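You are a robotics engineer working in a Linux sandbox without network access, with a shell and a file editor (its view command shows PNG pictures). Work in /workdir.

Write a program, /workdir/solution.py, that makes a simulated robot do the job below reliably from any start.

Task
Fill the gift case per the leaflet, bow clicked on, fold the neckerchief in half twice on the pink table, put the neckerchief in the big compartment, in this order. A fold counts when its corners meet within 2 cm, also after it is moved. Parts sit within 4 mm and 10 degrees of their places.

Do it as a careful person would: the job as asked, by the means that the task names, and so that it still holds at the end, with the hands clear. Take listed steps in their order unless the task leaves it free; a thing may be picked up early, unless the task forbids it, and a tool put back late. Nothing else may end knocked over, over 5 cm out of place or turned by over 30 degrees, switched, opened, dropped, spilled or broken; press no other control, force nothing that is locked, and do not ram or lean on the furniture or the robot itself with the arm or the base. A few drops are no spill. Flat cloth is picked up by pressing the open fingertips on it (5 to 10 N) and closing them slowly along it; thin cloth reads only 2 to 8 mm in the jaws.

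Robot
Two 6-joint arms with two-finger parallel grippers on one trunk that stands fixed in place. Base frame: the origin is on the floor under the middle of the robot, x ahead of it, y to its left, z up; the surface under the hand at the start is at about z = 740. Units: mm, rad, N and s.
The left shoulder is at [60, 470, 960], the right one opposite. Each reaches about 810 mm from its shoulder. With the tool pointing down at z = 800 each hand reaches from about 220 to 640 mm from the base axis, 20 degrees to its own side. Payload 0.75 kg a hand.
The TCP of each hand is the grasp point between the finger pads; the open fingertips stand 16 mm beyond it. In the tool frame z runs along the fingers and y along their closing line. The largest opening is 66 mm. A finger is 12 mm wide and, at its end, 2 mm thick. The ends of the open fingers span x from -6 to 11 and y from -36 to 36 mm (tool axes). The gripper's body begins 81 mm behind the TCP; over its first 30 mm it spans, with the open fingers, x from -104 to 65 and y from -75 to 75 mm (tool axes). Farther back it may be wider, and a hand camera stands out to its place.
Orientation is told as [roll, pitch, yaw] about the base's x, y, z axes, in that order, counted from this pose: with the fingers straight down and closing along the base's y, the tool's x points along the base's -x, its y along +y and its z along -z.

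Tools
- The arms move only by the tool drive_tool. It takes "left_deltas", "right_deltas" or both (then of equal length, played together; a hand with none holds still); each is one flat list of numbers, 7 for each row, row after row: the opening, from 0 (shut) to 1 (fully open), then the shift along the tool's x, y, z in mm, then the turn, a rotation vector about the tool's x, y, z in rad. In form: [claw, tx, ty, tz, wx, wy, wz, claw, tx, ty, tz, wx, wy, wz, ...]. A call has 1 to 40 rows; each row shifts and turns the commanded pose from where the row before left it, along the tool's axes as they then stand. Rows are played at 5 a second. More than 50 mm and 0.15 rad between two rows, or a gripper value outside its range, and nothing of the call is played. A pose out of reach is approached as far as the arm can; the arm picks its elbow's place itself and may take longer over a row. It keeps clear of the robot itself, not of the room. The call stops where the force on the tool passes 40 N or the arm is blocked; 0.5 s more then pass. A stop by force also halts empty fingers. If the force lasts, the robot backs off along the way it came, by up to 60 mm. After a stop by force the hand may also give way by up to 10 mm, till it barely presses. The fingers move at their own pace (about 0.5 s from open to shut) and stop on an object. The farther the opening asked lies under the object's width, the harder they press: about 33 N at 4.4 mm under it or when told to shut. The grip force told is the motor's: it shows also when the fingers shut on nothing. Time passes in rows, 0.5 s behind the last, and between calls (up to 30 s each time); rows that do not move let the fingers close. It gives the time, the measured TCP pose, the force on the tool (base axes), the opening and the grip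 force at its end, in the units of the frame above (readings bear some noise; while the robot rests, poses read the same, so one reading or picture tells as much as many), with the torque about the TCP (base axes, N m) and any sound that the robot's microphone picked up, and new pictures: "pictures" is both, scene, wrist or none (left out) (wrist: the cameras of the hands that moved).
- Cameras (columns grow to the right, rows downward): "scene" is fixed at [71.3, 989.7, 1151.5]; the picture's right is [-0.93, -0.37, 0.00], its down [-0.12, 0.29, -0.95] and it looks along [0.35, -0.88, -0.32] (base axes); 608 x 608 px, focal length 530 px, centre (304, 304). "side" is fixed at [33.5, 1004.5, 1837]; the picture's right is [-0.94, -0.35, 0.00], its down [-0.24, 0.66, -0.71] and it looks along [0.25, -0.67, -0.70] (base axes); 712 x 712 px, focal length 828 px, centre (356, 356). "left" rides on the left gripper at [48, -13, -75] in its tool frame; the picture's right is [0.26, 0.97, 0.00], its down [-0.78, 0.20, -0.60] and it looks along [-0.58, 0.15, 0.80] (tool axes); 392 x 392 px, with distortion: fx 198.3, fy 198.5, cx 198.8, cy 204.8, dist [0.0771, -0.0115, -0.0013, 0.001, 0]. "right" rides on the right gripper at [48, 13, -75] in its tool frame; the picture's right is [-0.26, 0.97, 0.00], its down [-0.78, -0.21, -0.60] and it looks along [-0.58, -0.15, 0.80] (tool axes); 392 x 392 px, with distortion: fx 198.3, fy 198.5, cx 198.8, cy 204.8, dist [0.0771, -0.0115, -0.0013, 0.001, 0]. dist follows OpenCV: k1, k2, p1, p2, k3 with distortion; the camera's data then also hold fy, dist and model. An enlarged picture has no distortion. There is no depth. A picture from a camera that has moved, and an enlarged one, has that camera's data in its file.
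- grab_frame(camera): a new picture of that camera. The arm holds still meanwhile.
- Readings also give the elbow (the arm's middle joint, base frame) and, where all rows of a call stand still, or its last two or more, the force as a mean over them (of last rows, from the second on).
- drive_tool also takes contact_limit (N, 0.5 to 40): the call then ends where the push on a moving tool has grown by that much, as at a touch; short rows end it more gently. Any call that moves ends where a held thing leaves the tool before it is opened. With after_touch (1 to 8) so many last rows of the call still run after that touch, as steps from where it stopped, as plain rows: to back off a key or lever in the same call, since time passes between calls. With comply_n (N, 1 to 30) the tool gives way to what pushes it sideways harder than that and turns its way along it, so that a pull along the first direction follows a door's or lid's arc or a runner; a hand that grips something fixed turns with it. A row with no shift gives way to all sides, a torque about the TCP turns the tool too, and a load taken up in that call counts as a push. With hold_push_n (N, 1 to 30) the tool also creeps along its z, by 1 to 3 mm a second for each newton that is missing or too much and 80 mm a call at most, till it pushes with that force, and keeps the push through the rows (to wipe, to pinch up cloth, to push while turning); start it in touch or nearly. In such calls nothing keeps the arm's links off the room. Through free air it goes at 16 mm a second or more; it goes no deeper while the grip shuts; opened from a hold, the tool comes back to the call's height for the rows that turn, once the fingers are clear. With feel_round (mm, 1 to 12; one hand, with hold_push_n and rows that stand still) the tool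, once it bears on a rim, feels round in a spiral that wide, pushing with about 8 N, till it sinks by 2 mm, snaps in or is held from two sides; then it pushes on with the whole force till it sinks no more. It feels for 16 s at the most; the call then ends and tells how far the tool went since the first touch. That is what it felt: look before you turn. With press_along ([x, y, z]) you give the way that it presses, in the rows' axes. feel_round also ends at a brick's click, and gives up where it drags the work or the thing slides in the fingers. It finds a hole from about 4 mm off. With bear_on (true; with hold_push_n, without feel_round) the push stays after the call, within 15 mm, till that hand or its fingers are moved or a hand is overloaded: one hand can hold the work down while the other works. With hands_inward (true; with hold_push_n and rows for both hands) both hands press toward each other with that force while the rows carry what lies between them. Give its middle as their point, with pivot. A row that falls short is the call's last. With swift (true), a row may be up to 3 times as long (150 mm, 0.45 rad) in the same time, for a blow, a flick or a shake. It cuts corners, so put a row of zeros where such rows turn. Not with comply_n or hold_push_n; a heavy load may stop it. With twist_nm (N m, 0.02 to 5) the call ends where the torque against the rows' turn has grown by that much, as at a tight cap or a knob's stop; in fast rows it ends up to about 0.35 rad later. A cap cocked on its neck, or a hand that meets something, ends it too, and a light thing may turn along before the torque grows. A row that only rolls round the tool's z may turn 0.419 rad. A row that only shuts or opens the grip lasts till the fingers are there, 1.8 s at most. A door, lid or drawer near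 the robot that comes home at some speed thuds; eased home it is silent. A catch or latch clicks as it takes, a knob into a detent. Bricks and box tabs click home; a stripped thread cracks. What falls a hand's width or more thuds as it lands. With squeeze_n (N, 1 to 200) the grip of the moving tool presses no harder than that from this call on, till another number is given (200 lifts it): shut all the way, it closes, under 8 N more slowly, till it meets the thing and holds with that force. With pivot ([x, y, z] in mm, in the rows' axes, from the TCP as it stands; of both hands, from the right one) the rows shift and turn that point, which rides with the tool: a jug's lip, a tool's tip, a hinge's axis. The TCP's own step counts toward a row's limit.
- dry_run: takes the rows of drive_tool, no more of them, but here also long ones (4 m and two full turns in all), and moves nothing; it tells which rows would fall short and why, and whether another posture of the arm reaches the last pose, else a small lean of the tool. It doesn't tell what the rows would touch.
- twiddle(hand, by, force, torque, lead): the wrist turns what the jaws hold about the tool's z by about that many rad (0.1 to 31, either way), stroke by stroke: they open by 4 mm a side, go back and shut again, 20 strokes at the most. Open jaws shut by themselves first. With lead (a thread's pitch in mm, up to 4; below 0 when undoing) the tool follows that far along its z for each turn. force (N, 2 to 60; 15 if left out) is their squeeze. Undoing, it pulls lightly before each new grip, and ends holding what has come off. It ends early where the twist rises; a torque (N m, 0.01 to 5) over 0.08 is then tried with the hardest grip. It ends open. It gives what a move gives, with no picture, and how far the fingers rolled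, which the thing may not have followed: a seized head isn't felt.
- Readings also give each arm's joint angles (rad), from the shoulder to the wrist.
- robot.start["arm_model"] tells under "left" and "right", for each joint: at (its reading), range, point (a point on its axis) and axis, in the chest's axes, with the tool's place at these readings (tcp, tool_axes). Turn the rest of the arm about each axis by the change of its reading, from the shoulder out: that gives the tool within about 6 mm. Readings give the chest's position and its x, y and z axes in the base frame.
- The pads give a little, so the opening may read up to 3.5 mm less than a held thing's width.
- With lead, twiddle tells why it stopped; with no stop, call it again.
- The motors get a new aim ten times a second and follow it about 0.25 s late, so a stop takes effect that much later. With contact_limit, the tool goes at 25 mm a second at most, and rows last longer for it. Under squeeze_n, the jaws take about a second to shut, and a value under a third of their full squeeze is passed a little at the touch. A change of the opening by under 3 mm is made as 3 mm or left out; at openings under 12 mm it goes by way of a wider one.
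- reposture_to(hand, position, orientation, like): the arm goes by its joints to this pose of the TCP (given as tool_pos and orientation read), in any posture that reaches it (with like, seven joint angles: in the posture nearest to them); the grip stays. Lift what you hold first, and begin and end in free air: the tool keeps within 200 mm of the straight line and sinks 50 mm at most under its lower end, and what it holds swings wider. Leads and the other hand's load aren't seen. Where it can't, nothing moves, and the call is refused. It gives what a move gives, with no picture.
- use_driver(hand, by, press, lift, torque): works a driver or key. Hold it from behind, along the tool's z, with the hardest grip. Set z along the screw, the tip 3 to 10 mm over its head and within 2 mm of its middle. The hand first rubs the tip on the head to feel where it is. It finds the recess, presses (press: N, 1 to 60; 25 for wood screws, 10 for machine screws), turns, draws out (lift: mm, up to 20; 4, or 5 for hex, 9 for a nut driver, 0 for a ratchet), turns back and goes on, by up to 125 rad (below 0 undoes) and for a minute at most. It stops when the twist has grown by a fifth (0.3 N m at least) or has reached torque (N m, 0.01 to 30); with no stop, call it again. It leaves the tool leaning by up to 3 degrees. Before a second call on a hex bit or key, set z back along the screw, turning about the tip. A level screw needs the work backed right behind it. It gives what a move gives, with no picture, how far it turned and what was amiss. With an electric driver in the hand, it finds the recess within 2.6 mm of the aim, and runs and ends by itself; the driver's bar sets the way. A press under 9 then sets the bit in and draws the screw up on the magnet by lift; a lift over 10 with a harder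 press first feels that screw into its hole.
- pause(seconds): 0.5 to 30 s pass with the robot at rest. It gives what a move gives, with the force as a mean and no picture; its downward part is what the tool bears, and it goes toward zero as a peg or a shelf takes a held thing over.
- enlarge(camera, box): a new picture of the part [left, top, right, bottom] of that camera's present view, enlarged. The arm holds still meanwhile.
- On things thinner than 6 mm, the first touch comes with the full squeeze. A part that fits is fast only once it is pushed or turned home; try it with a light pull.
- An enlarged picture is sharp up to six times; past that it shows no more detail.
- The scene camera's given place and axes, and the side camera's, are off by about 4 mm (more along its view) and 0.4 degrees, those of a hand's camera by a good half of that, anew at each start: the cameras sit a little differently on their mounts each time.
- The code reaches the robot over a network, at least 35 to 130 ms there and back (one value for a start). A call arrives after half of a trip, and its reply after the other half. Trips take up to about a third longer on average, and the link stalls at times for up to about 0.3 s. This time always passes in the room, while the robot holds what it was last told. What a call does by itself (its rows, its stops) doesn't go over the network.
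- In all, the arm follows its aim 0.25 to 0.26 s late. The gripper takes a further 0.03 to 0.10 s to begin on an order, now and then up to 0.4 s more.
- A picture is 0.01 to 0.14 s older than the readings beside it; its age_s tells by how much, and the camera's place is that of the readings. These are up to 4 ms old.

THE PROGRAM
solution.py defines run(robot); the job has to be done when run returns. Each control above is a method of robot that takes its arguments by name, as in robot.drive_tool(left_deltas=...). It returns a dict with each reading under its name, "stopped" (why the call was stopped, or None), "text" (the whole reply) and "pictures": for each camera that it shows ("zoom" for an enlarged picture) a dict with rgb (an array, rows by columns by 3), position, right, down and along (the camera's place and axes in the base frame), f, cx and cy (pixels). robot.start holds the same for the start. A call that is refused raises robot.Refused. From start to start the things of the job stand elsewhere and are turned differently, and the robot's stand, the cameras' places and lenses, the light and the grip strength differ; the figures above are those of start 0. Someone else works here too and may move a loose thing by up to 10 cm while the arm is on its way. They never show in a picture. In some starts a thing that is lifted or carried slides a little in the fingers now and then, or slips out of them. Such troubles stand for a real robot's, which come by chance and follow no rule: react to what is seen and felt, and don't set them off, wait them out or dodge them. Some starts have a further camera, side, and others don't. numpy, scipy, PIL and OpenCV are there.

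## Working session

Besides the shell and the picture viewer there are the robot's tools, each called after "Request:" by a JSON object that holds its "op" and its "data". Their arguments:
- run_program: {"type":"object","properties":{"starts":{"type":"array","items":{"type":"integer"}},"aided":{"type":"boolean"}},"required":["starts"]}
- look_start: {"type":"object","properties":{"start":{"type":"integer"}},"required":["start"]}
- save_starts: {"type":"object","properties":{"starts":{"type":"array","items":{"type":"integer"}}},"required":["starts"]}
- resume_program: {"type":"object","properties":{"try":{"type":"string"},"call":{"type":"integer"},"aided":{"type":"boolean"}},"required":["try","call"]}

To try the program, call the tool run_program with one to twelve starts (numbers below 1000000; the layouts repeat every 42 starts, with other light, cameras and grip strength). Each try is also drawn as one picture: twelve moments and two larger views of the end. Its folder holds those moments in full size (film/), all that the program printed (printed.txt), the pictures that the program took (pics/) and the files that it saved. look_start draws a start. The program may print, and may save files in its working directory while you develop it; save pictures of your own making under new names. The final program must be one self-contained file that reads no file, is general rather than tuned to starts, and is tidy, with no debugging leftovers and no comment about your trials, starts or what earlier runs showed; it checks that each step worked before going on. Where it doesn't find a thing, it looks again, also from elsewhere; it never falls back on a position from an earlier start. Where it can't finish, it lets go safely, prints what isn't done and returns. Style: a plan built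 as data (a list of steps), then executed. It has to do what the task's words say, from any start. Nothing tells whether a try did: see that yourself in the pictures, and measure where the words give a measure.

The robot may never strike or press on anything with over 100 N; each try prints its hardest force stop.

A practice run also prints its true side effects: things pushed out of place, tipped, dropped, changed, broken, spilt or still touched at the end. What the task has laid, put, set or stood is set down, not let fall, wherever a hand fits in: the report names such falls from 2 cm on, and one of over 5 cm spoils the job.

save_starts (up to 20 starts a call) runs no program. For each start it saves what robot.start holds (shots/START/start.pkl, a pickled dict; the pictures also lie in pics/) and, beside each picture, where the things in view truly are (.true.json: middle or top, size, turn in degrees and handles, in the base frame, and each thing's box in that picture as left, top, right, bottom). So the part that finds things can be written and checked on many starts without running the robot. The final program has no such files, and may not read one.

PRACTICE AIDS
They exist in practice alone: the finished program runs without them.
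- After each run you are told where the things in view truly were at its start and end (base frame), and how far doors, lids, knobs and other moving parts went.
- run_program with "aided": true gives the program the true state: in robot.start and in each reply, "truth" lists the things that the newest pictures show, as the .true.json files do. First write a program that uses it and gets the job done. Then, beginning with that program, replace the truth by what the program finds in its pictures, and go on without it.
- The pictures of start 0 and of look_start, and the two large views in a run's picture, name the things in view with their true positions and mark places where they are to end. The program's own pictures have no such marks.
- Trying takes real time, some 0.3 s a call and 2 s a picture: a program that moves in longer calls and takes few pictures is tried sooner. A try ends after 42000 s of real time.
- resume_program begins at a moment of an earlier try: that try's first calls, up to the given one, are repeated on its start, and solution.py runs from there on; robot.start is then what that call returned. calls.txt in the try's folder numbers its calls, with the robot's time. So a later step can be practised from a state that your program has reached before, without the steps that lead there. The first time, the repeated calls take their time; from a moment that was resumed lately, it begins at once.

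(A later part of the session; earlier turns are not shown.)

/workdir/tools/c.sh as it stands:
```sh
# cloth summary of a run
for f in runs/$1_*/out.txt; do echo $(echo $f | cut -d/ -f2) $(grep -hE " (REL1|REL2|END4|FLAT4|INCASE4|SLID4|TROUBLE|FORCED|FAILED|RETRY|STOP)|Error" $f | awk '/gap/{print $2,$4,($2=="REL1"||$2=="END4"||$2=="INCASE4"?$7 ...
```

```bash
cd /workdir && sh tools/b.sh < tmp/full.py && wc solution.py && cat src/sb_cloth.py src/sc_folding.py
```

```text
  2516  14903 123575 solution.py


# ---------------------------------------------------------------------------------------------
# Sliding, pinching and carrying the cloth
# ---------------------------------------------------------------------------------------------

LEANS = np.arange(0, 0.9, 0.01)


def on_top(pose, height=0.0, opening=20.0):
    """The tool pose with its lowest fingertip at that height."""
    return raised(pose, height - apply(pose, finger_points(opening))[:, 2].min())


def press_on(arm, pose, force, thickness, level=TABLE_Z):
    """Sets the fingertips on cloth of that thickness; the touch tells how high the hand truly is."""
    arm.settle(raised(pose, 6), 1.5)
    arm.move(raised(pose, thickness - 1.2), step=3)
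    arm.push(-force * UP)
    arm.tool.feel_height(arm.tip(), (on_top(arm.pose(), level + thickness, arm.grip) - arm.pose())[2, 3])
    note("touch", arm.side, (arm.pose() - pose)[:3, 3], turn_of(inv(pose) @ arm.pose()) * 1e3, arm.force)  # DEV


def room_round(world, pose, enough):
    """How far the cloth at that pose would be from the other things."""
    edges = apply(raised(pose, 2), surface_points(world.cloth.shape, 10))
    return min([enough] + [shape.distances(apply(inv(place), edges)).min() for shape, place in world.scene(world.cloth)[2:]])


def sliding_way(world, goal):
    """The cloth's poses on its way to the goal; it first backs off from what it would be pushed against."""
    start = world.cloth.pose()
    turns = [frame((-back, 0, 0)) @ start for back in (0, 20, 40, 60)]
    turn = best_of(turns, lambda turn: min(room_round(world, pose, 4) for pose in between(goal, turn, 8)), 4)
    return [start] + line(start, turn, 6) + line(turn, goal, 6, 0.04)


def slide(world, arm, goal, spot=(0, 0, 0)):
    """Moves the cloth over what it lies on, with the open fingertips pressed on a spot of it."""
    way, room = sliding_way(world, goal), Room(world, arm, [world.cloth], alone=True)

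    def cost(hand):
        poses = [pose @ hand for pose in way[::6] + [goal]]
        effort = sum(strain(arm, pose, 30) for pose in poses)
        return effort if effort < np.inf and min(map(room.arm_gap, poses)) > 10 else np.inf

    hand = min((on_top(hand_at(spot, yaw, lean)) for yaw in spins(8) for lean in (0, 0.3, -0.3, 0.6, -0.6)), key=cost)
    if cost(hand) == np.inf:
        raise Trouble("the neckerchief is out of reach")
    make_way(world, arm)
    arm.grip = FULL_OPENING
    travel(world, arm, within_reach(arm, raised(way[0] @ hand, 50)))
    press_on(arm, way[0] @ hand, 2, 0.7, goal[2, 3])
    arm.push(-2 * UP, [pose @ hand for pose in way[1:]])
    arm.move(within_reach(arm, raised(arm.pose(), 60)), step=12)
    world.cloth.put(None, goal, on_table(6, 0.08))


def smooth(world, arm, spot, tilt=0.013):
    """One fingertip holds the cloth down at the spot; the other, a little higher, strokes it out along the spot's x."""
    hand, openings = frame(turn=(0, -tilt, 0)) @ hand_at((0, 0, 0), -QUARTER), np.linspace(7, 64, 15)
    path = [spot @ frame((opening / 2, 0, tilt * opening / 2)) @ hand for opening in openings]
    make_way(world, arm)
    arm.grip = openings[0]
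    travel(world, arm, raised(path[0], 40))
    press_on(arm, path[0], 3, 2, spot[2, 3])
    arm.push(-3 * UP, path, openings)
    arm.move(raised(arm.pose(), 60))


def lay_ready(world, arm, goal, point, will_do=lambda: True):
    """Slides the cloth till a point of it, given in half lengths and widths, lies at the goal."""
    cloth = world.cloth
    for _ in range(5):
        look_at_cloth(world, arm)
        offset = frame(cloth.shape.high * (*point, 0))
        miss = inv(goal) @ cloth.pose() @ offset
        note("STAGE", miss[:2, 3], np.degrees(turn_of(miss)[2]))  # DEV
        if norm(miss[:2, 3]) < 10 and abs(turn_of(miss)[2]) < 0.08 and will_do():
            return
        slide(world, arm, goal @ inv(offset) @ yawed(-0.12 * turn_of(miss)[2]))  # it turns less than the hand
    raise Trouble("the neckerchief does not come to lie right")


def lean_into_reach(arm, pose):
    """The pose, leaned about its fingertips towards or away from the shoulder as little as it takes."""
    tip = apply(pose, FINGERTIP)
    axis = unit(np.cross(tip - SHOULDERS[arm.side], UP))
    leans = sorted(np.r_[LEANS, -LEANS[1:25]], key=abs)
    return best_of((frame(tip, axis * lean) @ frame(-tip) @ pose for lean in leans), arm.leeway, 0.07)


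def carry(goals, step=10.0, learn=0.0):
    """Takes the hands to their goals together, the fingertips in straight lines."""
    for _ in range(3):
        count, paths = max(len(line(arm.pose(), goal, step)) for arm, goal in goals.items()), {}
        for arm, goal in goals.items():
            tips = between(arm.pose() @ frame(FINGERTIP), goal @ frame(FINGERTIP), count)
            paths[arm] = [arm.tool.readings_at(lean_into_reach(arm, tip @ frame(-FINGERTIP))) for tip in tips]
        try:
            return drive(paths, {}, learn)
        except Slipped:
            note("CARRY STOP", [arm.tool.opening for arm in goals])  # DEV
            continue
    raise Trouble("the cloth keeps slipping")


def carry_cloth(goals, step=10.0, learn=0.0):
    """Jaws that hold the cloth may creep shut as their pads give; those that lose it snap shut."""
    before = {arm: arm.tool.opening for arm in goals}
    carry(goals, step, learn)
    if any(arm.tool.opening < min(opening - 1, 0.2) for arm, opening in before.items()):
        raise Trouble("the neckerchief has slipped out")


class Pinch:
    """A hold on an edge of the cloth, at a frame whose x points inwards.  The hand is given in that frame."""
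    OUTSIDE = 7

    def __init__(self, arm, edge, hand, opening, layers, creep=0.5):
        self.arm, self.edge, self.hand, self.opening, self.layers, self.creep = arm, edge, hand, opening, layers, creep
        self.force = 12 + 10 * norm(hand[:2, 2]) * (layers == 1)  # leaning fingers ride over one layer more easily

    def spot(self, opening=0.0):
        """Where the middle between the fingers is while they close."""
        return self.edge @ frame((self.opening / 2 - self.OUTSIDE + self.creep * (self.opening - opening) / 2, 0, 0))

    def stroke(self, opening):
        """The hand tilts as it closes, so that the outer finger stays on the table and sweeps up all layers."""
        width = max(opening, 8)
        tilt = min((1 + 0.5 * self.layers - 0.7 * width / self.opening) / width, 0.17)
        return on_top(self.spot(width) @ frame(turn=(0, -tilt, 0)) @ self.hand, TABLE_Z + 0.2, width)

    def above(self, height):
        return raised(self.spot(self.opening) @ self.hand, height)

    def pin(self):
        """Shifts the push to the inner finger, so that the cloth stays put under it."""
        pose = self.spot(self.opening) @ frame(turn=(0, 0.005, 0)) @ self.hand
        self.arm.push(-self.force * UP, [on_top(pose, TABLE_Z + 1, self.opening)])


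def holding(arm):
    return not arm.grip and arm.tool.opening > (0.15 if arm.squeeze > 1 else 1.3)


def gather(pinches):
    """Closes the fingers slowly along the table.  The robot may stop when the cloth slides past them: they go on."""
    for _ in range(4):
        opening = max(pinch.arm.tool.opening for pinch in pinches)
        openings, paths = np.r_[np.linspace(opening, 0, int(opening / 3) + 2)[1:], 0], {}
        for pinch in pinches:
            paths[pinch.arm] = [pinch.arm.bent(pinch.arm.tool.readings_at(pinch.stroke(gap)), -pinch.force * UP)
                                for gap in openings]
        with contextlib.suppress(Slipped):
            drive(paths, dict.fromkeys(paths, openings * (openings > 9)), squeeze_n=200)
            note("SHUT", [(arm.tool.opening, arm.squeeze) for arm in paths])  # DEV
            return play(dict.fromkeys(paths, [[0] * 7] * 4), squeeze_n=15)
    raise Trouble("the cloth keeps slipping")


def pick_up(pinches):
    """Pinches the cloth and lifts it a little.

    Of two layers the crease is taken first: that raises the loose edges, so that the other hand gets both.
    """
    carry({pinch.arm: pinch.above(25) for pinch in pinches}, 15)
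    for pinch in pinches:
        press_on(pinch.arm, pinch.stroke(pinch.opening), 12, 0.2)
    checkpoint(DEV["world"], "press%d" % pinches[0].layers, pinches)  # DEV
    in_turn = pinches[0].layers == 2
    if in_turn:
        pinches[0].pin()
    for group in [pinches[1:], pinches[:1]] if in_turn else [pinches]:
        gather(group)
        carry({pinch.arm: pinch.spot() @ frame((0, -3 * pinch.arm.sign, 28)) @ pinch.hand for pinch in group}, 5)
        held(DEV["world"], "UP" + group[0].arm.side[0], pinches[0].edge, [pinches[0].arm])  # DEV
        if not all(holding(pinch.arm) for pinch in group):
            release([pinch.arm for pinch in pinches], group[0].opening)
            raise Trouble("the fingers get no hold of the neckerchief")
    for pinch in pinches:
        if not pinch.arm.in_step:
            pinch.arm.resync()
    note("TEST", [pinch.arm.side[0] for pinch in pinches], [(pinch.arm.tool.opening, pinch.arm.squeeze) for pinch in pinches])  # DEV


def release(arms, opening):
    """Lets the pleats go without spreading them, and draws the fingers off along their length."""
    for arm in arms:
        arm.grip = opening
    play({arm: [[opening / FULL_OPENING] + [0] * 6] * 2 for arm in arms})
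    for length, step in ((25, 3), (85, 15)):
        carry({arm: arm.pose() @ frame((0, 0, -length)) for arm in arms}, step)


def put_cloth_down(world):
    """Lowers the hands that are shut on the cloth as far as there is room, and lets it go."""
    rooms = {arm: Room(world, arm, [world.cloth], alone=True) for arm in world.arms.values()
             if not arm.grip and not arm.held}

    def can_sink(arm, drop):
        pose = lean_into_reach(arm, raised(arm.pose(), -drop))
        return min(rooms[arm].gap(apply(pose, FINGER_POINTS)), rooms[arm].arm_gap(pose)) > 5

    if any(holding(arm) and arm.tool.opening < 8 for arm in rooms):
        drop = next(drop for drop in itertools.count(0, 5) if not all(can_sink(arm, drop + 5) for arm in rooms))
        carry({arm: raised(arm.pose(), -drop) for arm in rooms})
        release(rooms, 16)


# ---------------------------------------------------------------------------------------------
# Folding the cloth and putting it away
# ---------------------------------------------------------------------------------------------

class Fold:
    """Both hands take the near edge, so far in from its ends, and lay it on the far edge.

    They land off that by (x, y), since the pleats between the fingers unroll when they are let go.
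    A hem of two layers stays curled: its open end is tipped forward as it lands, and then smoothed out.
    """

    def __init__(self, layers, opening, insets, landing):
        self.layers, self.opening, self.insets, self.landing, self.curls = layers, opening, insets, landing, layers > 1


def edge_hand(arm, lean):
    """In the cloth's frame: the hand that closes along x, with its camera on the left, leaning to its own side."""
    return on_top(hand_at((0, 0, 0), -QUARTER, arm.sign * lean))


def first_in_reach(pinches, others=()):
    """The first of the pinches that is in reach and keeps clear of the hands at the others."""
    hands = [arm_points(other.arm, other.above(0)) for other in others]
    for pinch in pinches:
        if pinch.arm.leeway(pinch.above(30)) > 0.1 and pinch.arm.leeway(pinch.stroke(0)) > -0.07 and all(
                ARM_SHAPES[5].distances(apply(inv(pinch.above(height)), points)).min() > 24
                for points in hands for height in (0, 25)):
            return pinch
    raise Trouble("the neckerchief is out of reach")


def edge_pinches(fold, corners):
    """The least leaning pinches at the two corners, the right one first."""
    pinches = {}
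    for arm in sorted(corners, key=lambda arm: arm.sign):
        edge = corners[arm] @ frame((0, -arm.sign * fold.insets[arm.side], 0))
        options = (Pinch(arm, edge, edge_hand(arm, lean), fold.opening, fold.layers) for lean in LEANS)
        pinches[arm] = first_in_reach(options, pinches.values())
    return pinches


def near_corners(world, pose):
    return {arm: pose @ frame(world.cloth.shape.high * (-1, arm.sign, 0)) for arm in world.arms.values()}


def take_near_edge(world, fold):
    """Each hand measures its corner of the near edge from close by and pinches it."""
    corners = near_corners(world, world.cloth.pose())
    for arm, pinch in edge_pinches(fold, corners).items():
        arm.grip = fold.opening
        travel(world, arm, lean_into_reach(arm, frame((0, 30 * min(arm.sign, 0), 0)) @ pinch.above(50)))
        corners[arm] = find_corner(world, arm, corners[arm], (-1, arm.sign))
        near(world, "CORNER " + arm.side, corners[arm])  # DEV
    pinches = edge_pinches(fold, corners)
    pick_up(list(pinches.values()))
    held(world, "HELD", world.cloth.pose(), pinches)  # DEV
    return pinches


class Hem:
    """The edge that both hands hold.  Its way is told from the place where it is to land."""

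    def __init__(self, world, fold, pinches):
        right, left = (pinch.spot() for pinch in pinches.values())
        self.world, self.fold = world, fold
        self.place, self.half = between(left, right, 2)[0], norm((left - right)[:3, 3]) / 2
        self.hands = {arm: pinch.hand for arm, pinch in pinches.items()}
        self.reach, self.tipped = self.half + fold.insets["right"], False

    def pose(self, arm, x, y, z):
        """The hand at its end of the hem, turned a little if it has to keep clear of the case."""
        room = Room(self.world, arm, [self.world.cloth], alone=True)
        spot = self.place @ frame((x, y + arm.sign * (self.half + 1), z))
        hand = on_top(frame(turn=(0, 0.7 * (self.tipped and arm.side == "right"), 0)) @ self.hands[arm])
        poses = [spot @ yawed(turn) @ hand for turn in (0, 0.08, -0.08, 0.16, -0.16, 0.3, -0.3)]
        return best_of(poses, lambda pose: room.arm_gap(lean_into_reach(arm, pose)), 15)

    def go(self, x, y, z, step=10.0, learn=0.0):
        (carry_cloth if z > 30 else carry)({arm: self.pose(arm, x, y, z) for arm in self.hands}, step, learn)

    def far_corners(self, behind):
        """Where the hands' cameras see the far corners.  One that is covered is taken to lie under the landing place."""
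        for arm in self.hands:
            corner = self.place @ frame((0, arm.sign * self.reach, 0))
            with contextlib.suppress(Trouble):
                corner = find_corner(self.world, arm, corner, (1, arm.sign), behind)
            yield corner

    def aim(self, behind):
        """Follows the far corners, which creep along while the cloth is lifted."""
        right, left = self.far_corners(behind)
        turn = np.clip(heading((inv(right) @ left)[:, 3]) - QUARTER, -0.2, 0.2)
        self.place = right @ yawed(turn) @ frame((0, self.reach, 0))
        near(self.world, "SEEN left", left), near(self.world, "SEEN right", right)  # DEV

    def land(self):
        """From high up, lays the lower half out and the upper on it; tells whether the far edge has stayed put."""
        x, y = self.fold.landing
        for behind, height in ((60, 174), (90, 168)):
            self.aim(behind)
            self.go(-177, 0, height)
        self.go(x - 101, 0, 135)
        self.go(x - 51, y, 100, 8, 0.7)
        self.aim(25)
        self.tipped = self.fold.curls
        self.go(x - 16, y, 54, 8, 0.7)
        self.go(x - 2, y, 24, 6, 0.7)
        checkpoint(self.world, "over%d" % self.fold.layers, self)  # DEV
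        self.go(x, y, 2.5 + 1.2 * self.fold.layers)
        hem_result(self.world, "LAND", self)  # DEV
        self.tipped = False
        ahead = [(inv(self.place) @ corner)[0, 3] for corner in self.far_corners(45)]
        note("COVER%d" % self.fold.layers, ints(ahead), true(self.world) is not None and ints(apply(inv(self.place), DEV["corners"])[:, 0]))  # DEV
        return max(ahead) < 14


def lay_over(world, hem):
    """Lifts the hem high, so that the far edge creeps into reach, and lays it on that edge."""
    aside = np.clip(apply(inv(hem.place), world.case.pose()[:3, 3] + (20, -166, 0))[1] - hem.half, -40, 40)
    for height in (50, 120, 210):
        hem.go(0, aside * (height > 50), height)
    hem.place = hem.place @ frame((130, aside, 0))
    for tries_left in (2, 1, 0):
        if hem.land() or not tries_left:
            break
        note("RETRY landing")  # DEV
        for x, height in ((-40, 54), (-130, 150), (-130, 210)):
            hem.go(x, 0, height)
    release(hem.hands, 7)
    hem_result(world, "REL", hem)  # DEV
    world.cloth.layers *= 2
    world.cloth.put(None, hem.place @ frame((-80, 0, 0), (0, 0, 0 if hem.fold.curls else QUARTER)), np.zeros(6))
    if hem.fold.curls:
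        smooth(world, world.arms["right"], hem.place @ frame((*hem.fold.landing, 0)) @ frame((-23, -hem.half - 7, 0)))
        hem_result(world, "END", hem)  # DEV


def beside_case(world, x, y, gap):
    """A place on the table, moved sideways as far as the gap to the case's middle and the table's edge demand."""
    return x, np.clip(y, *(world.case.pose()[1, 3] - gap - (185, 0))), TABLE_Z


def room_behind(world, fold, pose):
    """How much nearer to the robot's stand the hands could come when they pinch the cloth at that pose."""
    hands = []
    for arm, pinch in edge_pinches(fold, near_corners(world, pose)).items():
        hand = pinch.stroke(pinch.opening)
        hands += [hand, link_frames(arm.side, arm.tool.readings_at(hand))[-1]]
    return min(STAND.distances(apply(hand, ARM_POINTS[5])).min() for hand in hands) - 12


def folding_place(world, fold):
    """Where the near left corner is to lie: turned to the left arm and well out, as far as the leaflet allows."""
    def room(corner):
        pose = corner @ frame(world.cloth.shape.high * (1, -1, 0))
        behind = room_behind(world, fold, pose)
        return behind > 5, min(room_round(world, frame((-20, 0, 0)) @ pose, 32) - 20, behind)

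    return max((frame(beside_case(world, 286 - 2.5 * k, -145, 211), (0, 0, max(0.22 - 0.02 * k, 0.03))) for k in range(16)),
               key=room)


def fold_cloth(world, fold):
    cloth, arm = world.cloth, world.arms["right"]
    if cloth.layers == fold.layers:
        note("PLACE", folding_place(world, fold)[:2, 3])  # DEV
        lay_ready(world, arm, folding_place(world, fold), (-1, 1), lambda: room_behind(world, fold, cloth.pose()) > 0)
        lay_over(world, Hem(world, fold, take_near_edge(world, fold)))
    look_at_cloth(world, arm)
    checkpoint(world, "fold%d" % fold.layers)  # DEV


def swing_round(world):
    """Draws the far end of the strip round, so that it can be turned without meeting the case."""
    slide(world, world.arms["right"], frame(beside_case(world, world.cloth.pose()[0, 3] + 35, -270, 336)), (120, -15, 0))


def compartment(world):
    """The frame at the middle of the big compartment's floor whose x points to the folding place."""
    return world.case.pose() @ frame((28, 0, FLOOR), (0, 0, -QUARTER))


def stow_cloth(world):
    """Takes the packet by its last crease and draws it over the wall, so low that it stays flat."""
    cloth, middle, right = world.cloth, compartment(world), world.arms["right"]
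    arm = right if distance(right, middle) < 692 else world.arms["left"]
    lay_ready(world, right, middle @ frame((157, 0, -FLOOR)), (-1, 0))
    result(world, "FLAT", cloth.pose())  # DEV
    checkpoint(world, "ready")  # DEV
    crease = cloth.pose() @ frame((-cloth.shape.high[0], 0, 0))
    pinch = first_in_reach(Pinch(arm, crease, on_top(hand_at((0, 0, 0), QUARTER, lean)), 34, 3, 0.7) for lean in LEANS)
    make_way(world, arm)
    arm.grip = pinch.opening
    travel(world, arm, lean_into_reach(arm, pinch.above(60)))
    pick_up([pinch])
    carry_cloth({arm: middle @ frame((135, 0, 56)) @ pinch.hand}, 8)
    for x, z in ((75, 52), (20, 39), (max(-42, distance(arm, middle) - 716), 10)):
        carry({arm: middle @ on_top(hand_at((x, 0, 0), QUARTER), z)}, 8)
        note("GAP", filled(world, arm))  # DEV
    release([arm], 16)
    cloth.put(None, middle, np.zeros(6))
    result(world, "INCASE", middle)  # DEV


def centre_cloth(world):
    """Sees to it that the packet lies on the compartment's floor, clear of the walls."""
    middle = compartment(world)
    arm = min(world.arms.values(), key=lambda arm: distance(arm, middle))
    points = apply(inv(middle), silhouette(world, list(views_of_cloth(world, arm)), middle[2, 3])[0]) * (1, 1, 0)
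    inside = points[abs(points).max(1) < 90]
    if len(inside) < 1500:
        raise Trouble("it does not lie in the compartment")
    miss = (points.min(0) + points.max(0)) / 2
    note("INSIDE", points.min(0), points.max(0), len(inside))  # DEV
    if norm(miss) > 24 or len(inside) < 3200:
        world.cloth.put(None, middle @ frame(miss), np.zeros(6))
        slide(world, arm, middle, inside.mean(0) - miss)
        result(world, "SLID", middle)  # DEV
        raise Trouble("it lay against a wall")
```

Request:
{"op": "run_program", "data": {"starts": [52,75,160,172,173,174], "aided": true}}

```text
start 52: the program ran to its end; ended at 687 s after 599 calls; force stops 0; side effects: wg card is still touched; picture: runs/156_start52/film.png
truly, at the start (base frame, mm): long divider middle [415.0, 102.0, 765.0], turned 0.0 degrees; short divider middle [285.0, 233.0, 765.0], turned -90.0 degrees; short divider middle [285.0, 197.0, 765.0], turned -90.0 degrees; short divider middle [285.0, 161.0, 765.0], turned -90.0 degrees; greeting card middle [285.0, 269.0, 767.0], turned 0.0 degrees; soap box middle [464.0, 252.0, 779.0], turned 63.0 degrees; rose water bottle middle [325.0, 328.0, 785.0], turned -10.0 degrees; amber oil bottle middle [576.0, 120.0, 785.0], turned 160.0 degrees; incense box middle [530.0, 369.0, 779.0], turned 25.0 degrees; red bow middle [555.0, 192.0, 752.0], turned -157.0 degrees; neckerchief middle [455.0, -396.0, 740.0], its own corners [[272.0, -240.0, 740.0], [299.0, -579.0, 740.0], [638.0, -552.0, 740.0], [611.0, -213.0, 740.0]], 100% lying open; pink table top [580.0, -170.0, 740.0], turned -90.0 degrees; big compartment top [447.0, -55.0, 746.0], turned -90.0 degrees; gift case middle [415.0, -55.0, 765.0], turned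 -90.0 degrees; gift case leaflet middle [748.0, 20.0, 873.0], turned -83.0 degrees
truly, at the end (base frame, mm): long divider middle [309.0, -33.0, 765.0], turned 91.0 degrees; short divider middle [280.0, -83.0, 765.0], turned 91.0 degrees; short divider middle [279.0, -34.0, 765.0], turned -89.0 degrees; short divider middle [279.0, 16.0, 765.0], turned -89.0 degrees; greeting card middle [285.0, 161.0, 786.0], turned 0.0 degrees; soap box middle [280.0, 40.0, 785.0], turned 1.0 degrees; rose water bottle middle [279.0, -9.0, 791.0], turned -53.0 degrees; amber oil bottle middle [280.0, -59.0, 791.0], turned 113.0 degrees; incense box middle [281.0, -109.0, 785.0], turned -88.0 degrees; red bow middle [555.0, 192.0, 752.0], turned -157.0 degrees; neckerchief middle [455.0, -396.0, 740.0], its own corners [[272.0, -240.0, 740.0], [299.0, -579.0, 740.0], [638.0, -552.0, 740.0], [611.0, -213.0, 740.0]], 100% lying open; pink table top [580.0, -170.0, 740.0], turned -90.0 degrees; big compartment top [419.0, -31.0, 746.0], turned -89.0 degrees; gift case middle [387.0, -32.0, 765.0], turned -89.0 degrees

start 75: the program ran to its end; ended at 631 s after 563 calls; force stops 0; side effects: wg card is still touched; picture: runs/156_start75/film.png
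truly, at the start (base frame, mm): long divider middle [415.0, 102.0, 765.0], turned 0.0 degrees; short divider middle [285.0, 233.0, 765.0], turned -90.0 degrees; short divider middle [285.0, 197.0, 765.0], turned -90.0 degrees; short divider middle [285.0, 161.0, 765.0], turned -90.0 degrees; greeting card middle [285.0, 269.0, 767.0], turned 0.0 degrees; soap box middle [569.0, 161.0, 779.0], turned -180.0 degrees; rose water bottle middle [471.0, 224.0, 785.0], turned -135.0 degrees; amber oil bottle middle [628.0, 270.0, 785.0], turned -143.0 degrees; incense box middle [526.0, 416.0, 779.0], turned 60.0 degrees; red bow middle [425.0, 370.0, 752.0], turned -28.0 degrees; neckerchief middle [441.0, -384.0, 740.0], its own corners [[298.0, -190.0, 740.0], [247.0, -527.0, 740.0], [584.0, -578.0, 740.0], [635.0, -241.0, 740.0]], 100% lying open; pink table top [580.0, -170.0, 740.0], turned -90.0 degrees; big compartment top [447.0, -55.0, 746.0], turned -90.0 degrees; gift case middle [415.0, -55.0, 765.0], turned -90.0 degrees
truly, at the end (base frame, mm): long divider middle [309.0, -34.0, 765.0], turned 91.0 degrees; short divider middle [280.0, -85.0, 765.0], turned 91.0 degrees; short divider middle [279.0, -34.0, 765.0], turned -89.0 degrees; short divider middle [278.0, 16.0, 765.0], turned -89.0 degrees; greeting card middle [284.0, 162.0, 786.0], turned 0.0 degrees; soap box middle [278.0, 40.0, 785.0], turned 91.0 degrees; rose water bottle middle [280.0, -10.0, 791.0], turned 180.0 degrees; amber oil bottle middle [279.0, -61.0, 791.0], turned 164.0 degrees; incense box middle [281.0, -111.0, 785.0], turned 3.0 degrees; red bow middle [425.0, 370.0, 752.0], turned -28.0 degrees; neckerchief middle [441.0, -384.0, 740.0], its own corners [[298.0, -190.0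, 740.0], [247.0, -527.0, 740.0], [584.0, -578.0, 740.0], [635.0, -241.0, 740.0]], 100% lying open; pink table top [580.0, -170.0, 740.0], turned -90.0 degrees; big compartment top [419.0, -32.0, 746.0], turned -89.0 degrees; gift case middle [387.0, -32.0, 765.0], turned -89.0 degrees

start 160: the program ran to its end; ended at 836 s after 612 calls; force stops 0; side effects: none; picture: runs/156_start160/film.png
truly, at the start (base frame, mm): long divider middle [503.0, 431.0, 759.0], turned -96.0 degrees; short divider middle [335.0, 333.0, 765.0], turned -90.0 degrees; short divider middle [335.0, 297.0, 765.0], turned -90.0 degrees; short divider middle [335.0, 261.0, 765.0], turned -90.0 degrees; greeting card middle [335.0, 369.0, 767.0], turned 0.0 degrees; soap box middle [599.0, 326.0, 779.0], turned -4.0 degrees; rose water bottle middle [636.0, 226.0, 785.0], turned 96.0 degrees; amber oil bottle middle [483.0, 262.0, 785.0], turned 165.0 degrees; incense box middle [699.0, 349.0, 779.0], turned -83.0 degrees; red bow middle [335.0, 411.0, 752.0], turned 92.0 degrees; neckerchief middle [424.0, -261.0, 740.0], its own corners [[255.0, -90.0, 740.0], [253.0, -430.0, 740.0], [593.0, -432.0, 740.0], [595.0, -92.0, 740.0]], 100% lying open; pink table top [630.0, -70.0, 740.0], turned -90.0 degrees; big compartment top [497.0, 45.0, 746.0], turned -90.0 degrees; gift case middle [465.0, 45.0, 765.0], turned -90.0 degrees
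truly, at the end (base frame, mm): long divider middle [329.0, 62.0, 765.0], turned 93.0 degrees; short divider middle [302.0, 11.0, 765.0], turned -87.0 degrees; short divider middle [299.0, 61.0, 765.0], turned -87.0 degrees; short divider middle [297.0, 111.0, 765.0], turned -87.0 degrees; greeting card middle [549.0, 14.0, 799.0], turned 93.0 degrees; soap box middle [296.0, 134.0, 785.0], turned -87.0 degrees; rose water bottle middle [300.0, 85.0, 791.0], turned 22.0 degrees; amber oil bottle middle [302.0, 35.0, 791.0], turned 126.0 degrees; incense box middle [305.0, -15.0, 785.0], turned -177.0 degrees; red bow middle [546.0, 74.0, 788.0], turned -41.0 degrees; neckerchief middle [434.0, 59.0, 749.0], its own corners [[392.0, -13.0, 747.0], [389.0, -23.0, 747.0], [381.0, -15.0, 750.0], [385.0, -17.0, 746.0]], 19% lying open; pink table top [630.0, -70.0, 740.0], turned -90.0 degrees; big compartment top [439.0, 68.0, 746.0], turned -87.0 degrees; gift case middle [407.0, 66.0, 765.0], turned -87.0 degrees

start 172: the program ran to its end; ended at 877 s after 610 calls; force stops 0; side effects: none; picture: runs/156_start172/film.png
truly, at the start (base frame, mm): long divider middle [373.0, 440.0, 759.0], turned 102.0 degrees; short divider middle [285.0, 333.0, 765.0], turned -90.0 degrees; short divider middle [285.0, 297.0, 765.0], turned -90.0 degrees; short divider middle [285.0, 261.0, 765.0], turned -90.0 degrees; greeting card middle [285.0, 369.0, 767.0], turned 0.0 degrees; soap box middle [498.0, 298.0, 779.0], turned 133.0 degrees; rose water bottle middle [439.0, 501.0, 785.0], turned -1.0 degrees; amber oil bottle middle [567.0, 220.0, 785.0], turned -61.0 degrees; incense box middle [262.0, 461.0, 779.0], turned 48.0 degrees;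 red bow middle [648.0, 378.0, 752.0], turned 56.0 degrees; neckerchief middle [456.0, -313.0, 740.0], its own corners [[295.0, -134.0, 740.0], [277.0, -474.0, 740.0], [617.0, -492.0, 740.0], [635.0, -152.0, 740.0]], 100% lying open; pink table top [580.0, -70.0, 740.0], turned -90.0 degrees; big compartment top [447.0, 45.0, 746.0], turned -90.0 degrees; gift case middle [415.0, 45.0, 765.0], turned -90.0 degrees
truly, at the end (base frame, mm): long divider middle [319.0, 62.0, 765.0], turned 91.0 degrees; short divider middle [290.0, 11.0, 765.0], turned -89.0 degrees; short divider middle [290.0, 62.0, 765.0], turned -90.0 degrees; short divider middle [289.0, 111.0, 765.0], turned -89.0 degrees; greeting card middle [537.0, 5.0, 799.0], turned 90.0 degrees; soap box middle [288.0, 138.0, 785.0], turned 91.0 degrees; rose water bottle middle [289.0, 87.0, 791.0], turned -61.0 degrees; amber oil bottle middle [291.0, 35.0, 791.0], turned -101.0 degrees; incense box middle [290.0, -14.0, 785.0], turned 1.0 degrees; red bow middle [536.0, 65.0, 788.0], turned 1.0 degrees; neckerchief middle [424.0, 60.0, 750.0], its own corners [[375.0, -16.0, 750.0], [380.0, -17.0, 755.0], [389.0, -8.0, 754.0], [388.0, -13.0, 746.0]], 21% lying open; pink table top [580.0, -70.0, 740.0], turned -90.0 degrees; big compartment top [429.0, 64.0, 746.0], turned -89.0 degrees; gift case middle [397.0, 63.0, 765.0], turned -89.0 degrees

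start 173: the program ran to its end; ended at 792 s after 581 calls; force stops 0; side effects: none; picture: runs/156_start173/film.png
truly, at the start (base frame, mm): long divider middle [415.0, 202.0, 765.0], turned 0.0 degrees; short divider middle [285.0, 333.0, 765.0], turned -90.0 degrees; short divider middle [285.0, 297.0, 765.0], turned -90.0 degrees; short divider middle [285.0, 261.0, 765.0], turned -90.0 degrees; greeting card middle [285.0, 369.0, 767.0], turned 0.0 degrees; soap box middle [672.0, 214.0, 779.0], turned 159.0 degrees; rose water bottle middle [521.0, 252.0, 785.0], turned 88.0 degrees; amber oil bottle middle [565.0, 422.0, 785.0], turned -13.0 degrees; incense box middle [579.0, 353.0, 779.0], turned 22.0 degrees; red bow middle [337.0, 464.0, 752.0], turned 40.0 degrees; neckerchief middle [432.0, -327.0, 740.0], its own corners [[268.0, -151.0, 740.0], [256.0, -491.0, 740.0], [596.0, -503.0, 740.0], [608.0, -163.0, 740.0]], 100% lying open; pink table top [580.0, -70.0, 740.0], turned -90.0 degrees; big compartment top [447.0, 45.0, 746.0], turned -90.0 degrees; gift case middle [415.0, 45.0, 765.0], turned -90.0 degrees; gift case leaflet middle [714.0, -75.0, 873.0], turned -93.0 degrees
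truly, at the end (base frame, mm): long divider middle [317.0, 64.0, 765.0], turned -90.0 degrees; short divider middle [288.0, 13.0, 765.0], turned -90.0 degrees; short divider middle [288.0, 63.0, 765.0], turned -90.0 degrees; short divider middle [287.0, 114.0, 765.0], turned -90.0 degrees; greeting card middle [535.0, 5.0, 799.0], turned 90.0 degrees; soap box middle [286.0, 140.0, 785.0], turned 180.0 degrees; rose water bottle middle [288.0, 87.0, 791.0], turned 44.0 degrees; amber oil bottle middle [288.0, 37.0, 791.0], turned -89.0 degrees; incense box middle [290.0, -12.0, 785.0], turned -89.0 degrees; red bow middle [534.0, 66.0, 788.0], turned 91.0 degrees; neckerchief middle [418.0, 60.0, 750.0], its own corners [[375.0, -12.0, 750.0], [380.0, -4.0, 750.0], [373.0, -13.0, 759.0], [364.0, -11.0, 746.0]], 20% lying open; pink table top [580.0, -70.0, 740.0], turned -90.0 degrees; big compartment top [427.0, 65.0, 746.0], turned -90.0 degrees; gift case middle [396.0, 65.0, 765.0], turned -90.0 degrees; gift case leaflet middle [714.0, -75.0, 873.0], turned -93.0 degrees

start 174: the program ran to its end; ended at 957 s after 693 calls; force stops 0; side effects: none; picture: runs/156_start174/film.png
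truly, at the start (base frame, mm): long divider middle [415.0, 202.0, 765.0], turned 0.0 degrees; short divider middle [285.0, 333.0, 765.0], turned -90.0 degrees; short divider middle [285.0, 297.0, 765.0], turned -90.0 degrees; short divider middle [285.0, 261.0, 765.0], turned -90.0 degrees; greeting card middle [285.0, 369.0, 767.0], turned 0.0 degrees; soap box middle [480.0, 416.0, 779.0], turned 10.0 degrees; rose water bottle middle [722.0, 339.0, 785.0], turned 175.0 degrees; amber oil bottle middle [609.0, 175.0, 785.0], turned -69.0 degrees; incense box middle [618.0, 265.0, 779.0], turned 105.0 degrees; red bow middle [475.0, 271.0, 752.0], turned -138.0 degrees; neckerchief middle [437.0, -290.0, 740.0], its own corners [[325.0, -77.0, 740.0], [224.0, -402.0, 740.0], [549.0, -503.0, 740.0], [650.0, -178.0, 740.0]], 100% lying open; pink table top [580.0, -70.0, 740.0], turned -90.0 degrees; big compartment top [447.0, 45.0, 746.0], turned -90.0 degrees; gift case middle [415.0, 45.0, 765.0], turned -90.0 degrees
truly, at the end (base frame, mm): long divider middle [318.0, 65.0, 765.0], turned -90.0 degrees; short divider middle [288.0, 16.0, 765.0], turned -90.0 degrees; short divider middle [288.0, 65.0, 765.0], turned -90.0 degrees; short divider middle [288.0, 115.0, 765.0], turned -90.0 degrees; greeting card middle [534.0, 4.0, 799.0], turned 90.0 degrees; soap box middle [289.0, 141.0, 785.0], turned -91.0 degrees; rose water bottle middle [288.0, 89.0, 791.0], turned 96.0 degrees; amber oil bottle middle [290.0, 41.0, 791.0], turned -105.0 degrees; incense box middle [289.0, -11.0, 785.0], turned -1.0 degrees; red bow middle [535.0, 64.0, 788.0], turned -90.0 degrees; neckerchief middle [422.0, 65.0, 750.0], its own corners [[357.0, -6.0, 747.0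], [369.0, -11.0, 750.0], [368.0, -13.0, 752.0], [361.0, -4.0, 746.0]], 20% lying open; pink table top [580.0, -70.0, 740.0], turned -90.0 degrees; big compartment top [428.0, 64.0, 746.0], turned -90.0 degrees; gift case middle [396.0, 64.0, 765.0], turned -90.0 degrees
```

```bash
cd /workdir && sh tools/c.sh 156; for s in 52 75; do echo == $s; grep -E "PULLED|TROUBLE|PLAN|take |FAILED|STEP|step" runs/156_start$s/out.txt | tail -30 | cut -c1-170; done
```

```text
156_start160 RETRY long divider; REL1 11 [[-6,-9,1],[4,6,2]] REL2 12 END4 12 [[-4,9,1],[4,6,2],[-5,0,5]] FLAT4 12 INCASE4 12 [[-4,7,1],[6,4,1],[-2,-4,4]] 0.19
156_start172 STOP ['stopped in row 7 (left hand): the held thing left th; CARRY STOP [1.6, 0.0]; TROUBLE the fingers get no hold of the neckerchief; REL1 18 [[9,-7,14],[14,6,0]] REL2 25 END4 18 [[-3,-12,3],[-6,-6,7],[-16,-2,7]] FLAT4 17 INCASE4 17 [[3,-13,4],[4,-8,9],[-5,1,8]] 0.21
156_start173 REL1 12 [[-10,-3,5],[0,7,1]] REL2 17 END4 18 [[0,12,4],[-5,17,4],[-2,12,12]] FLAT4 18 INCASE4 18 [[1,11,4],[-7,16,4],[2,9,13]] 0.20
156_start174 RETRY greeting card; RETRY greeting card; RETRY greeting card; TROUBLE its place is out of reach; RETRY greeting card; RETRY greeting card; TROUBLE its place is out of reach; RETRY greeting card; REL1 10 [[3,-3,0],[3,10,2]] REL2 19 END4 15 [[5,1,0],[7,13,4],[5,10,9]] FLAT4 15 INCASE4 14 [[2,-4,1],[7,8,4],[9,7,6]] 0.20
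156_start52 RETRY incense box; TROUBLE its place is out of reach; TROUBLE it lay awkwardly, and is set down elsewhere first; TROUBLE it lay awkwardly, and is set down elsewhere first; TROUBLE it lay awkwardly, and is set down elsewhere first; TROUBLE it lay awkwardly, and is set down elsewhere first; TROUBLE it lay awkwardly, and is set down elsewhere first; TROUBLE it lay awkwardly, and is set down elsewhere first; TROUBLE it lay awkwardly, and is set down elsewhere first; TROUBLE it lay awkwardly, and is set down elsewhere first; FAILED greeting card;
156_start75 TROUBLE it lay awkwardly, and is set down elsewhere first; TROUBLE it lay awkwardly, and is set down elsewhere first; TROUBLE it lay awkwardly, and is set down elsewhere first; RETRY greeting card; TROUBLE it lay awkwardly, and is set down elsewhere first; TROUBLE it lay awkwardly, and is set down elsewhere first; TROUBLE it lay awkwardly, and is set down elsewhere first; TROUBLE it lay awkwardly, and is set down elsewhere first; TROUBLE it lay awkwardly, and is set down elsewhere first; FAILED greeting card;
== 52
502 TROUBLE it lay awkwardly, and is set down elsewhere first
518 PLAN greeting card inf
518 PLAN greeting card 0.68
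518 take greeting card left [-53.1  25.3 111.8  -0.3  42.8 -52.9] 0.23
529 TROUBLE it lay awkwardly, and is set down elsewhere first
543 PLAN greeting card inf
543 PLAN greeting card 0.67
543 take greeting card left [-53.   25.5 111.5  -0.2  43.1 -52.8] 0.16
555 TROUBLE it lay awkwardly, and is set down elsewhere first
569 PLAN greeting card inf
569 PLAN greeting card 0.68
569 take greeting card left [-52.9  25.4 111.7  -0.5  43.  -52.2] 0.33
581 TROUBLE it lay awkwardly, and is set down elsewhere first
596 PLAN greeting card inf
596 PLAN greeting card 0.68
596 take greeting card left [-53.   25.5 111.4  -0.3  43.2 -52.7] 0.25
608 TROUBLE it lay awkwardly, and is set down elsewhere first
624 PLAN greeting card inf
624 PLAN greeting card 0.68
624 take greeting card left [-53.   25.5 111.5  -0.3  43.1 -52.8] 0.20
636 TROUBLE it lay awkwardly, and is set down elsewhere first
650 PLAN greeting card inf
650 PLAN greeting card 0.68
650 take greeting card left [-53.1  25.1 112.2  -0.1  42.6 -52.5] 0.13
661 TROUBLE it lay awkwardly, and is set down elsewhere first
676 PLAN greeting card inf
676 PLAN greeting card 0.68
676 take greeting card left [-53.1  25.4 111.6  -0.2  43.  -52.9] 0.14
687 TROUBLE it lay awkwardly, and is set down elsewhere first
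687 FAILED greeting card
== 75
436 TROUBLE it lay awkwardly, and is set down elsewhere first
452 PLAN greeting card inf
452 PLAN greeting card 0.64
452 take greeting card left [-53.8  24.9 112.6   0.   42.6 -54.5] 0.12
464 TROUBLE it lay awkwardly, and is set down elsewhere first
478 PLAN greeting card inf
478 PLAN greeting card 0.64
478 take greeting card left [-53.8  25.  112.4  -0.   42.7 -54.3] 0.11
492 TROUBLE it lay awkwardly, and is set down elsewhere first
519 PLAN greeting card inf
519 PLAN greeting card 0.64
519 take greeting card left [-53.8  25.2 111.9   0.1  43.  -53.9] 0.17
530 TROUBLE it lay awkwardly, and is set down elsewhere first
544 PLAN greeting card inf
544 PLAN greeting card 0.64
544 take greeting card left [-54.   25.  112.5   0.1  42.7 -54. ] 0.10
555 TROUBLE it lay awkwardly, and is set down elsewhere first
569 PLAN greeting card inf
569 PLAN greeting card 0.64
569 take greeting card left [-53.8  25.1 112.2  -0.   42.8 -53.8] 0.13
581 TROUBLE it lay awkwardly, and is set down elsewhere first
594 PLAN greeting card inf
594 PLAN greeting card 0.64
594 take greeting card left [-54.   25.  112.4  -0.   42.6 -54.1] 0.04
605 TROUBLE it lay awkwardly, and is set down elsewhere first
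620 PLAN greeting card inf
620 PLAN greeting card 0.64
620 take greeting card left [-54.   25.1 112.3  -0.   42.7 -53.9] 0.04
631 TROUBLE it lay awkwardly, and is set down elsewhere first
631 FAILED greeting card
```

```bash
cd /workdir && for s in 52 75; do echo == $s; grep -nE "PULLED|nearer|near" runs/156_start$s/out.txt | cut -c1-170; done; sed -n '/PULLED/,$p' runs/156_start75/out.txt | awk '$1>300 && $1<440' | cut -c1-190 | head -70
```

```text
== 52
77:50 STEP draw the case near
81:84 PULLED gift case [-30.    0.1   0. ] [400.1 -51.2] 0.31
84:95 PULLED gift case [-21.   -0.1   0. ] [395.6 -49.4] 0.19
353:456 STEP draw the case nearer
358:475 PULLED long rack [19.6 40.5  0. ] [441.  102.3] -0.05
361:487 PULLED gift case [-8.7 19.1  0. ] [387.9 -31.7] 0.68
== 75
73:47 STEP draw the case near
77:83 PULLED gift case [-30.  -0.   0.] [391.5 -50.7] 0.30
299:392 STEP draw the case nearer
304:411 PULLED long rack [19.6 40.5  0. ] [438.9 101.3] 0.00
307:423 PULLED gift case [-8.8 19.1  0. ] [383.5 -33.2] 1.05
308 candidate gift case [390.6 -49.3 740. ] -0.00 0.78
308 candidate soap box [279.3  29.1 830.9] -0.00 0.88
308 held [ 0.7 -0.4  1.4 -0.1 -0.6  0. ]
308 ERR soap  [ 0.4  0.4 -0.1] 0 MISSING []
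312 settle 2 [-0.2  0.4 -1.3] [1.3 2.8 0.8]
315 entered [0.9 1.1 3.5] [-0.3 -0.8  0.9]
315 candidate gift case [390.6 -49.4 740. ] -0.00 0.74
315 candidate soap box [283.5  26.1 798. ] -0.00 0.85
315 held [ 0.3 -0.4  1.1 -0.1 -0.2  0. ]
315 ERR soap  [-0.4  0.5  0. ] 0 MISSING []
315 misfit [ 0.9 -0.  13. ] 0.47
318 settle 2 [ 1.2 -0.3  0.8] [-5.8  0.6 -1.6]
320 down [0.5 0.3 0.5] [-0.7  1.3  6.4] 
323 candidate gift case [390.7 -49.4 740. ] -0.00 0.79
323 candidate soap box [282.9  25.9 785. ] -0.00 0.86
323 SEATED soap  True [ 0.3 -0.4 -0. ] 0.44 true [ 0.2 -0.5  0. ] yaw 90.0 tilt 0 case [395.0, -48.0] -90.0
323 STEP amber oil bottle
323 CHECKPOINT step8 244
326 PLAN amber oil bottle 0.96
326 take amber oil bottle left [-19.4  52.8  50.9  -0.3  66.3   1.8] 10.00
330 candidate gift case [391.3 -48.8 740. ] -0.00 0.87
332 candidate gift case [391.3 -48.8 740. ] -0.00 0.36
332 candidate gift case [391.3 -48.8 740. ] -0.04 0.36
332 candidate gift case [391.3 -48.8 740. ] -0.04 0.36
332 candidate gift case [391.3 -48.8 740. ] -0.07 0.36
332 candidate amber oil bottle [624.7 269.9 785. ] -0.00 0.87
332 ERR amber [0.5 0.7 0. ] 0 MISSING []
335 settle 2 [-0.1 -0.8 -0.7] [ 0.   1.2 -0.1]
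337 settle 0 [ 0.5 -0.6 -0.1] [ 1.9  0.4 -1.6]
337 gripped 24.20 22.70 [ 2.7 -1.1  6.7]
344 candidate gift case [390.6 -49.4 740. ] -0.00 0.80
344 candidate amber oil bottle [280.9 -70.1 837.2] -0.00 0.74
344 held [ 0.1 -0.1 -1.3 -0.5 -0.5  0.1]
344 ERR amber [0.2 0.1 1.2] 0 MISSING []
349 settle 4 [-0.2 -1.3 -0.6] [-1.6 -1.1 -2.2]
352 entered [-0.7 -0.4  2.8] [ 0.2 -0.7  0.2]
352 candidate gift case [390.7 -49.4 740. ] -0.00 0.78
352 candidate amber oil bottle [281.8 -75.2 803.1] -0.00 0.83
352 held [ 0.1 -0.1 -0.9 -0.5 -0.4  0.1]
352 ERR amber [0.1 0.1 1.1] 0 MISSING []
352 misfit [-0.7 -0.9 12.1] 0.07
355 settle 1 [-0.5 -0.8  0.4] [-0.6 -1.7 -2.6]
356 down [-0.3 -0.9  0.7] [0.1 1.2 2.8] 
359 candidate gift case [390.7 -49.4 740. ] -0.00 0.85
359 candidate amber oil bottle [282.  -75.5 791.7] -0.00 0.88
359 SEATED amber True [-0.4 -1.2  0.7] 0.52 true [-0.8 -2.   0. ] yaw 163.0 tilt 0 case [395.0, -48.0] -90.0
359 STEP rose water bottle
359 CHECKPOINT step9 281
359 PLAN rose water bottle 0.50
359 take rose water bottle left [-31.1  34.6  84.8   0.   60.6  -2.4] 0.00
364 candidate gift case [391.2 -49.  740. ] -0.00 0.90
366 candidate gift case [390.9 -49.2 740. ] -0.00 0.95
366 candidate rose water bottle [467.9 223.6 785. ] -0.00 0.88
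366 ERR rose  [0.5 1.1 0. ] 0 MISSING []
369 settle 2 [ 1.5  1.3 -1.4] [ 0.4 -4.8  2.5]
371 settle 0 [-0.9  0.3 -0.3] [-1.1 -0.9  6.4]
371 gripped 23.70 22.50 [ 1.9 -0.9  6.4]
378 candidate gift case [390.6 -49.4 740. ] -0.00 0.79
378 candidate rose water bottle [279.3 -23.3 843.8] -0.00 0.91
378 held [ 0.6  0.2 -0.8 -0.5 -0.1  0.1]
378 ERR rose  [0.6 1.  0.8] 0 MISSING []
381 settle 1 [-0.2  0.1 -0.4] [ 0.9  1.2 -1. ]
383 entered [ 0.4 -0.2  0.4] [ 0.8 -0.8  0.2]
383 candidate gift case [390.6 -49.3 740. ] -0.00 0.78
383 candidate rose water bottle [282.8 -25.  801.4] -0.00 0.88
383 held [ 0.7  0.1 -1.1 -0.5  0.   0.1]
383 ERR rose  [0.1 0.3 0.4] 0 MISSING []
383 misfit [ 0.3 -0.7 10.4] 0.06
387 settle 2 [ 0.9 -0.1  0.5] [ 1.  -1.4  1.1]
388 down [ 0.7 -0.2  1.3] [ 2.8 -0.9  8.1] 
```

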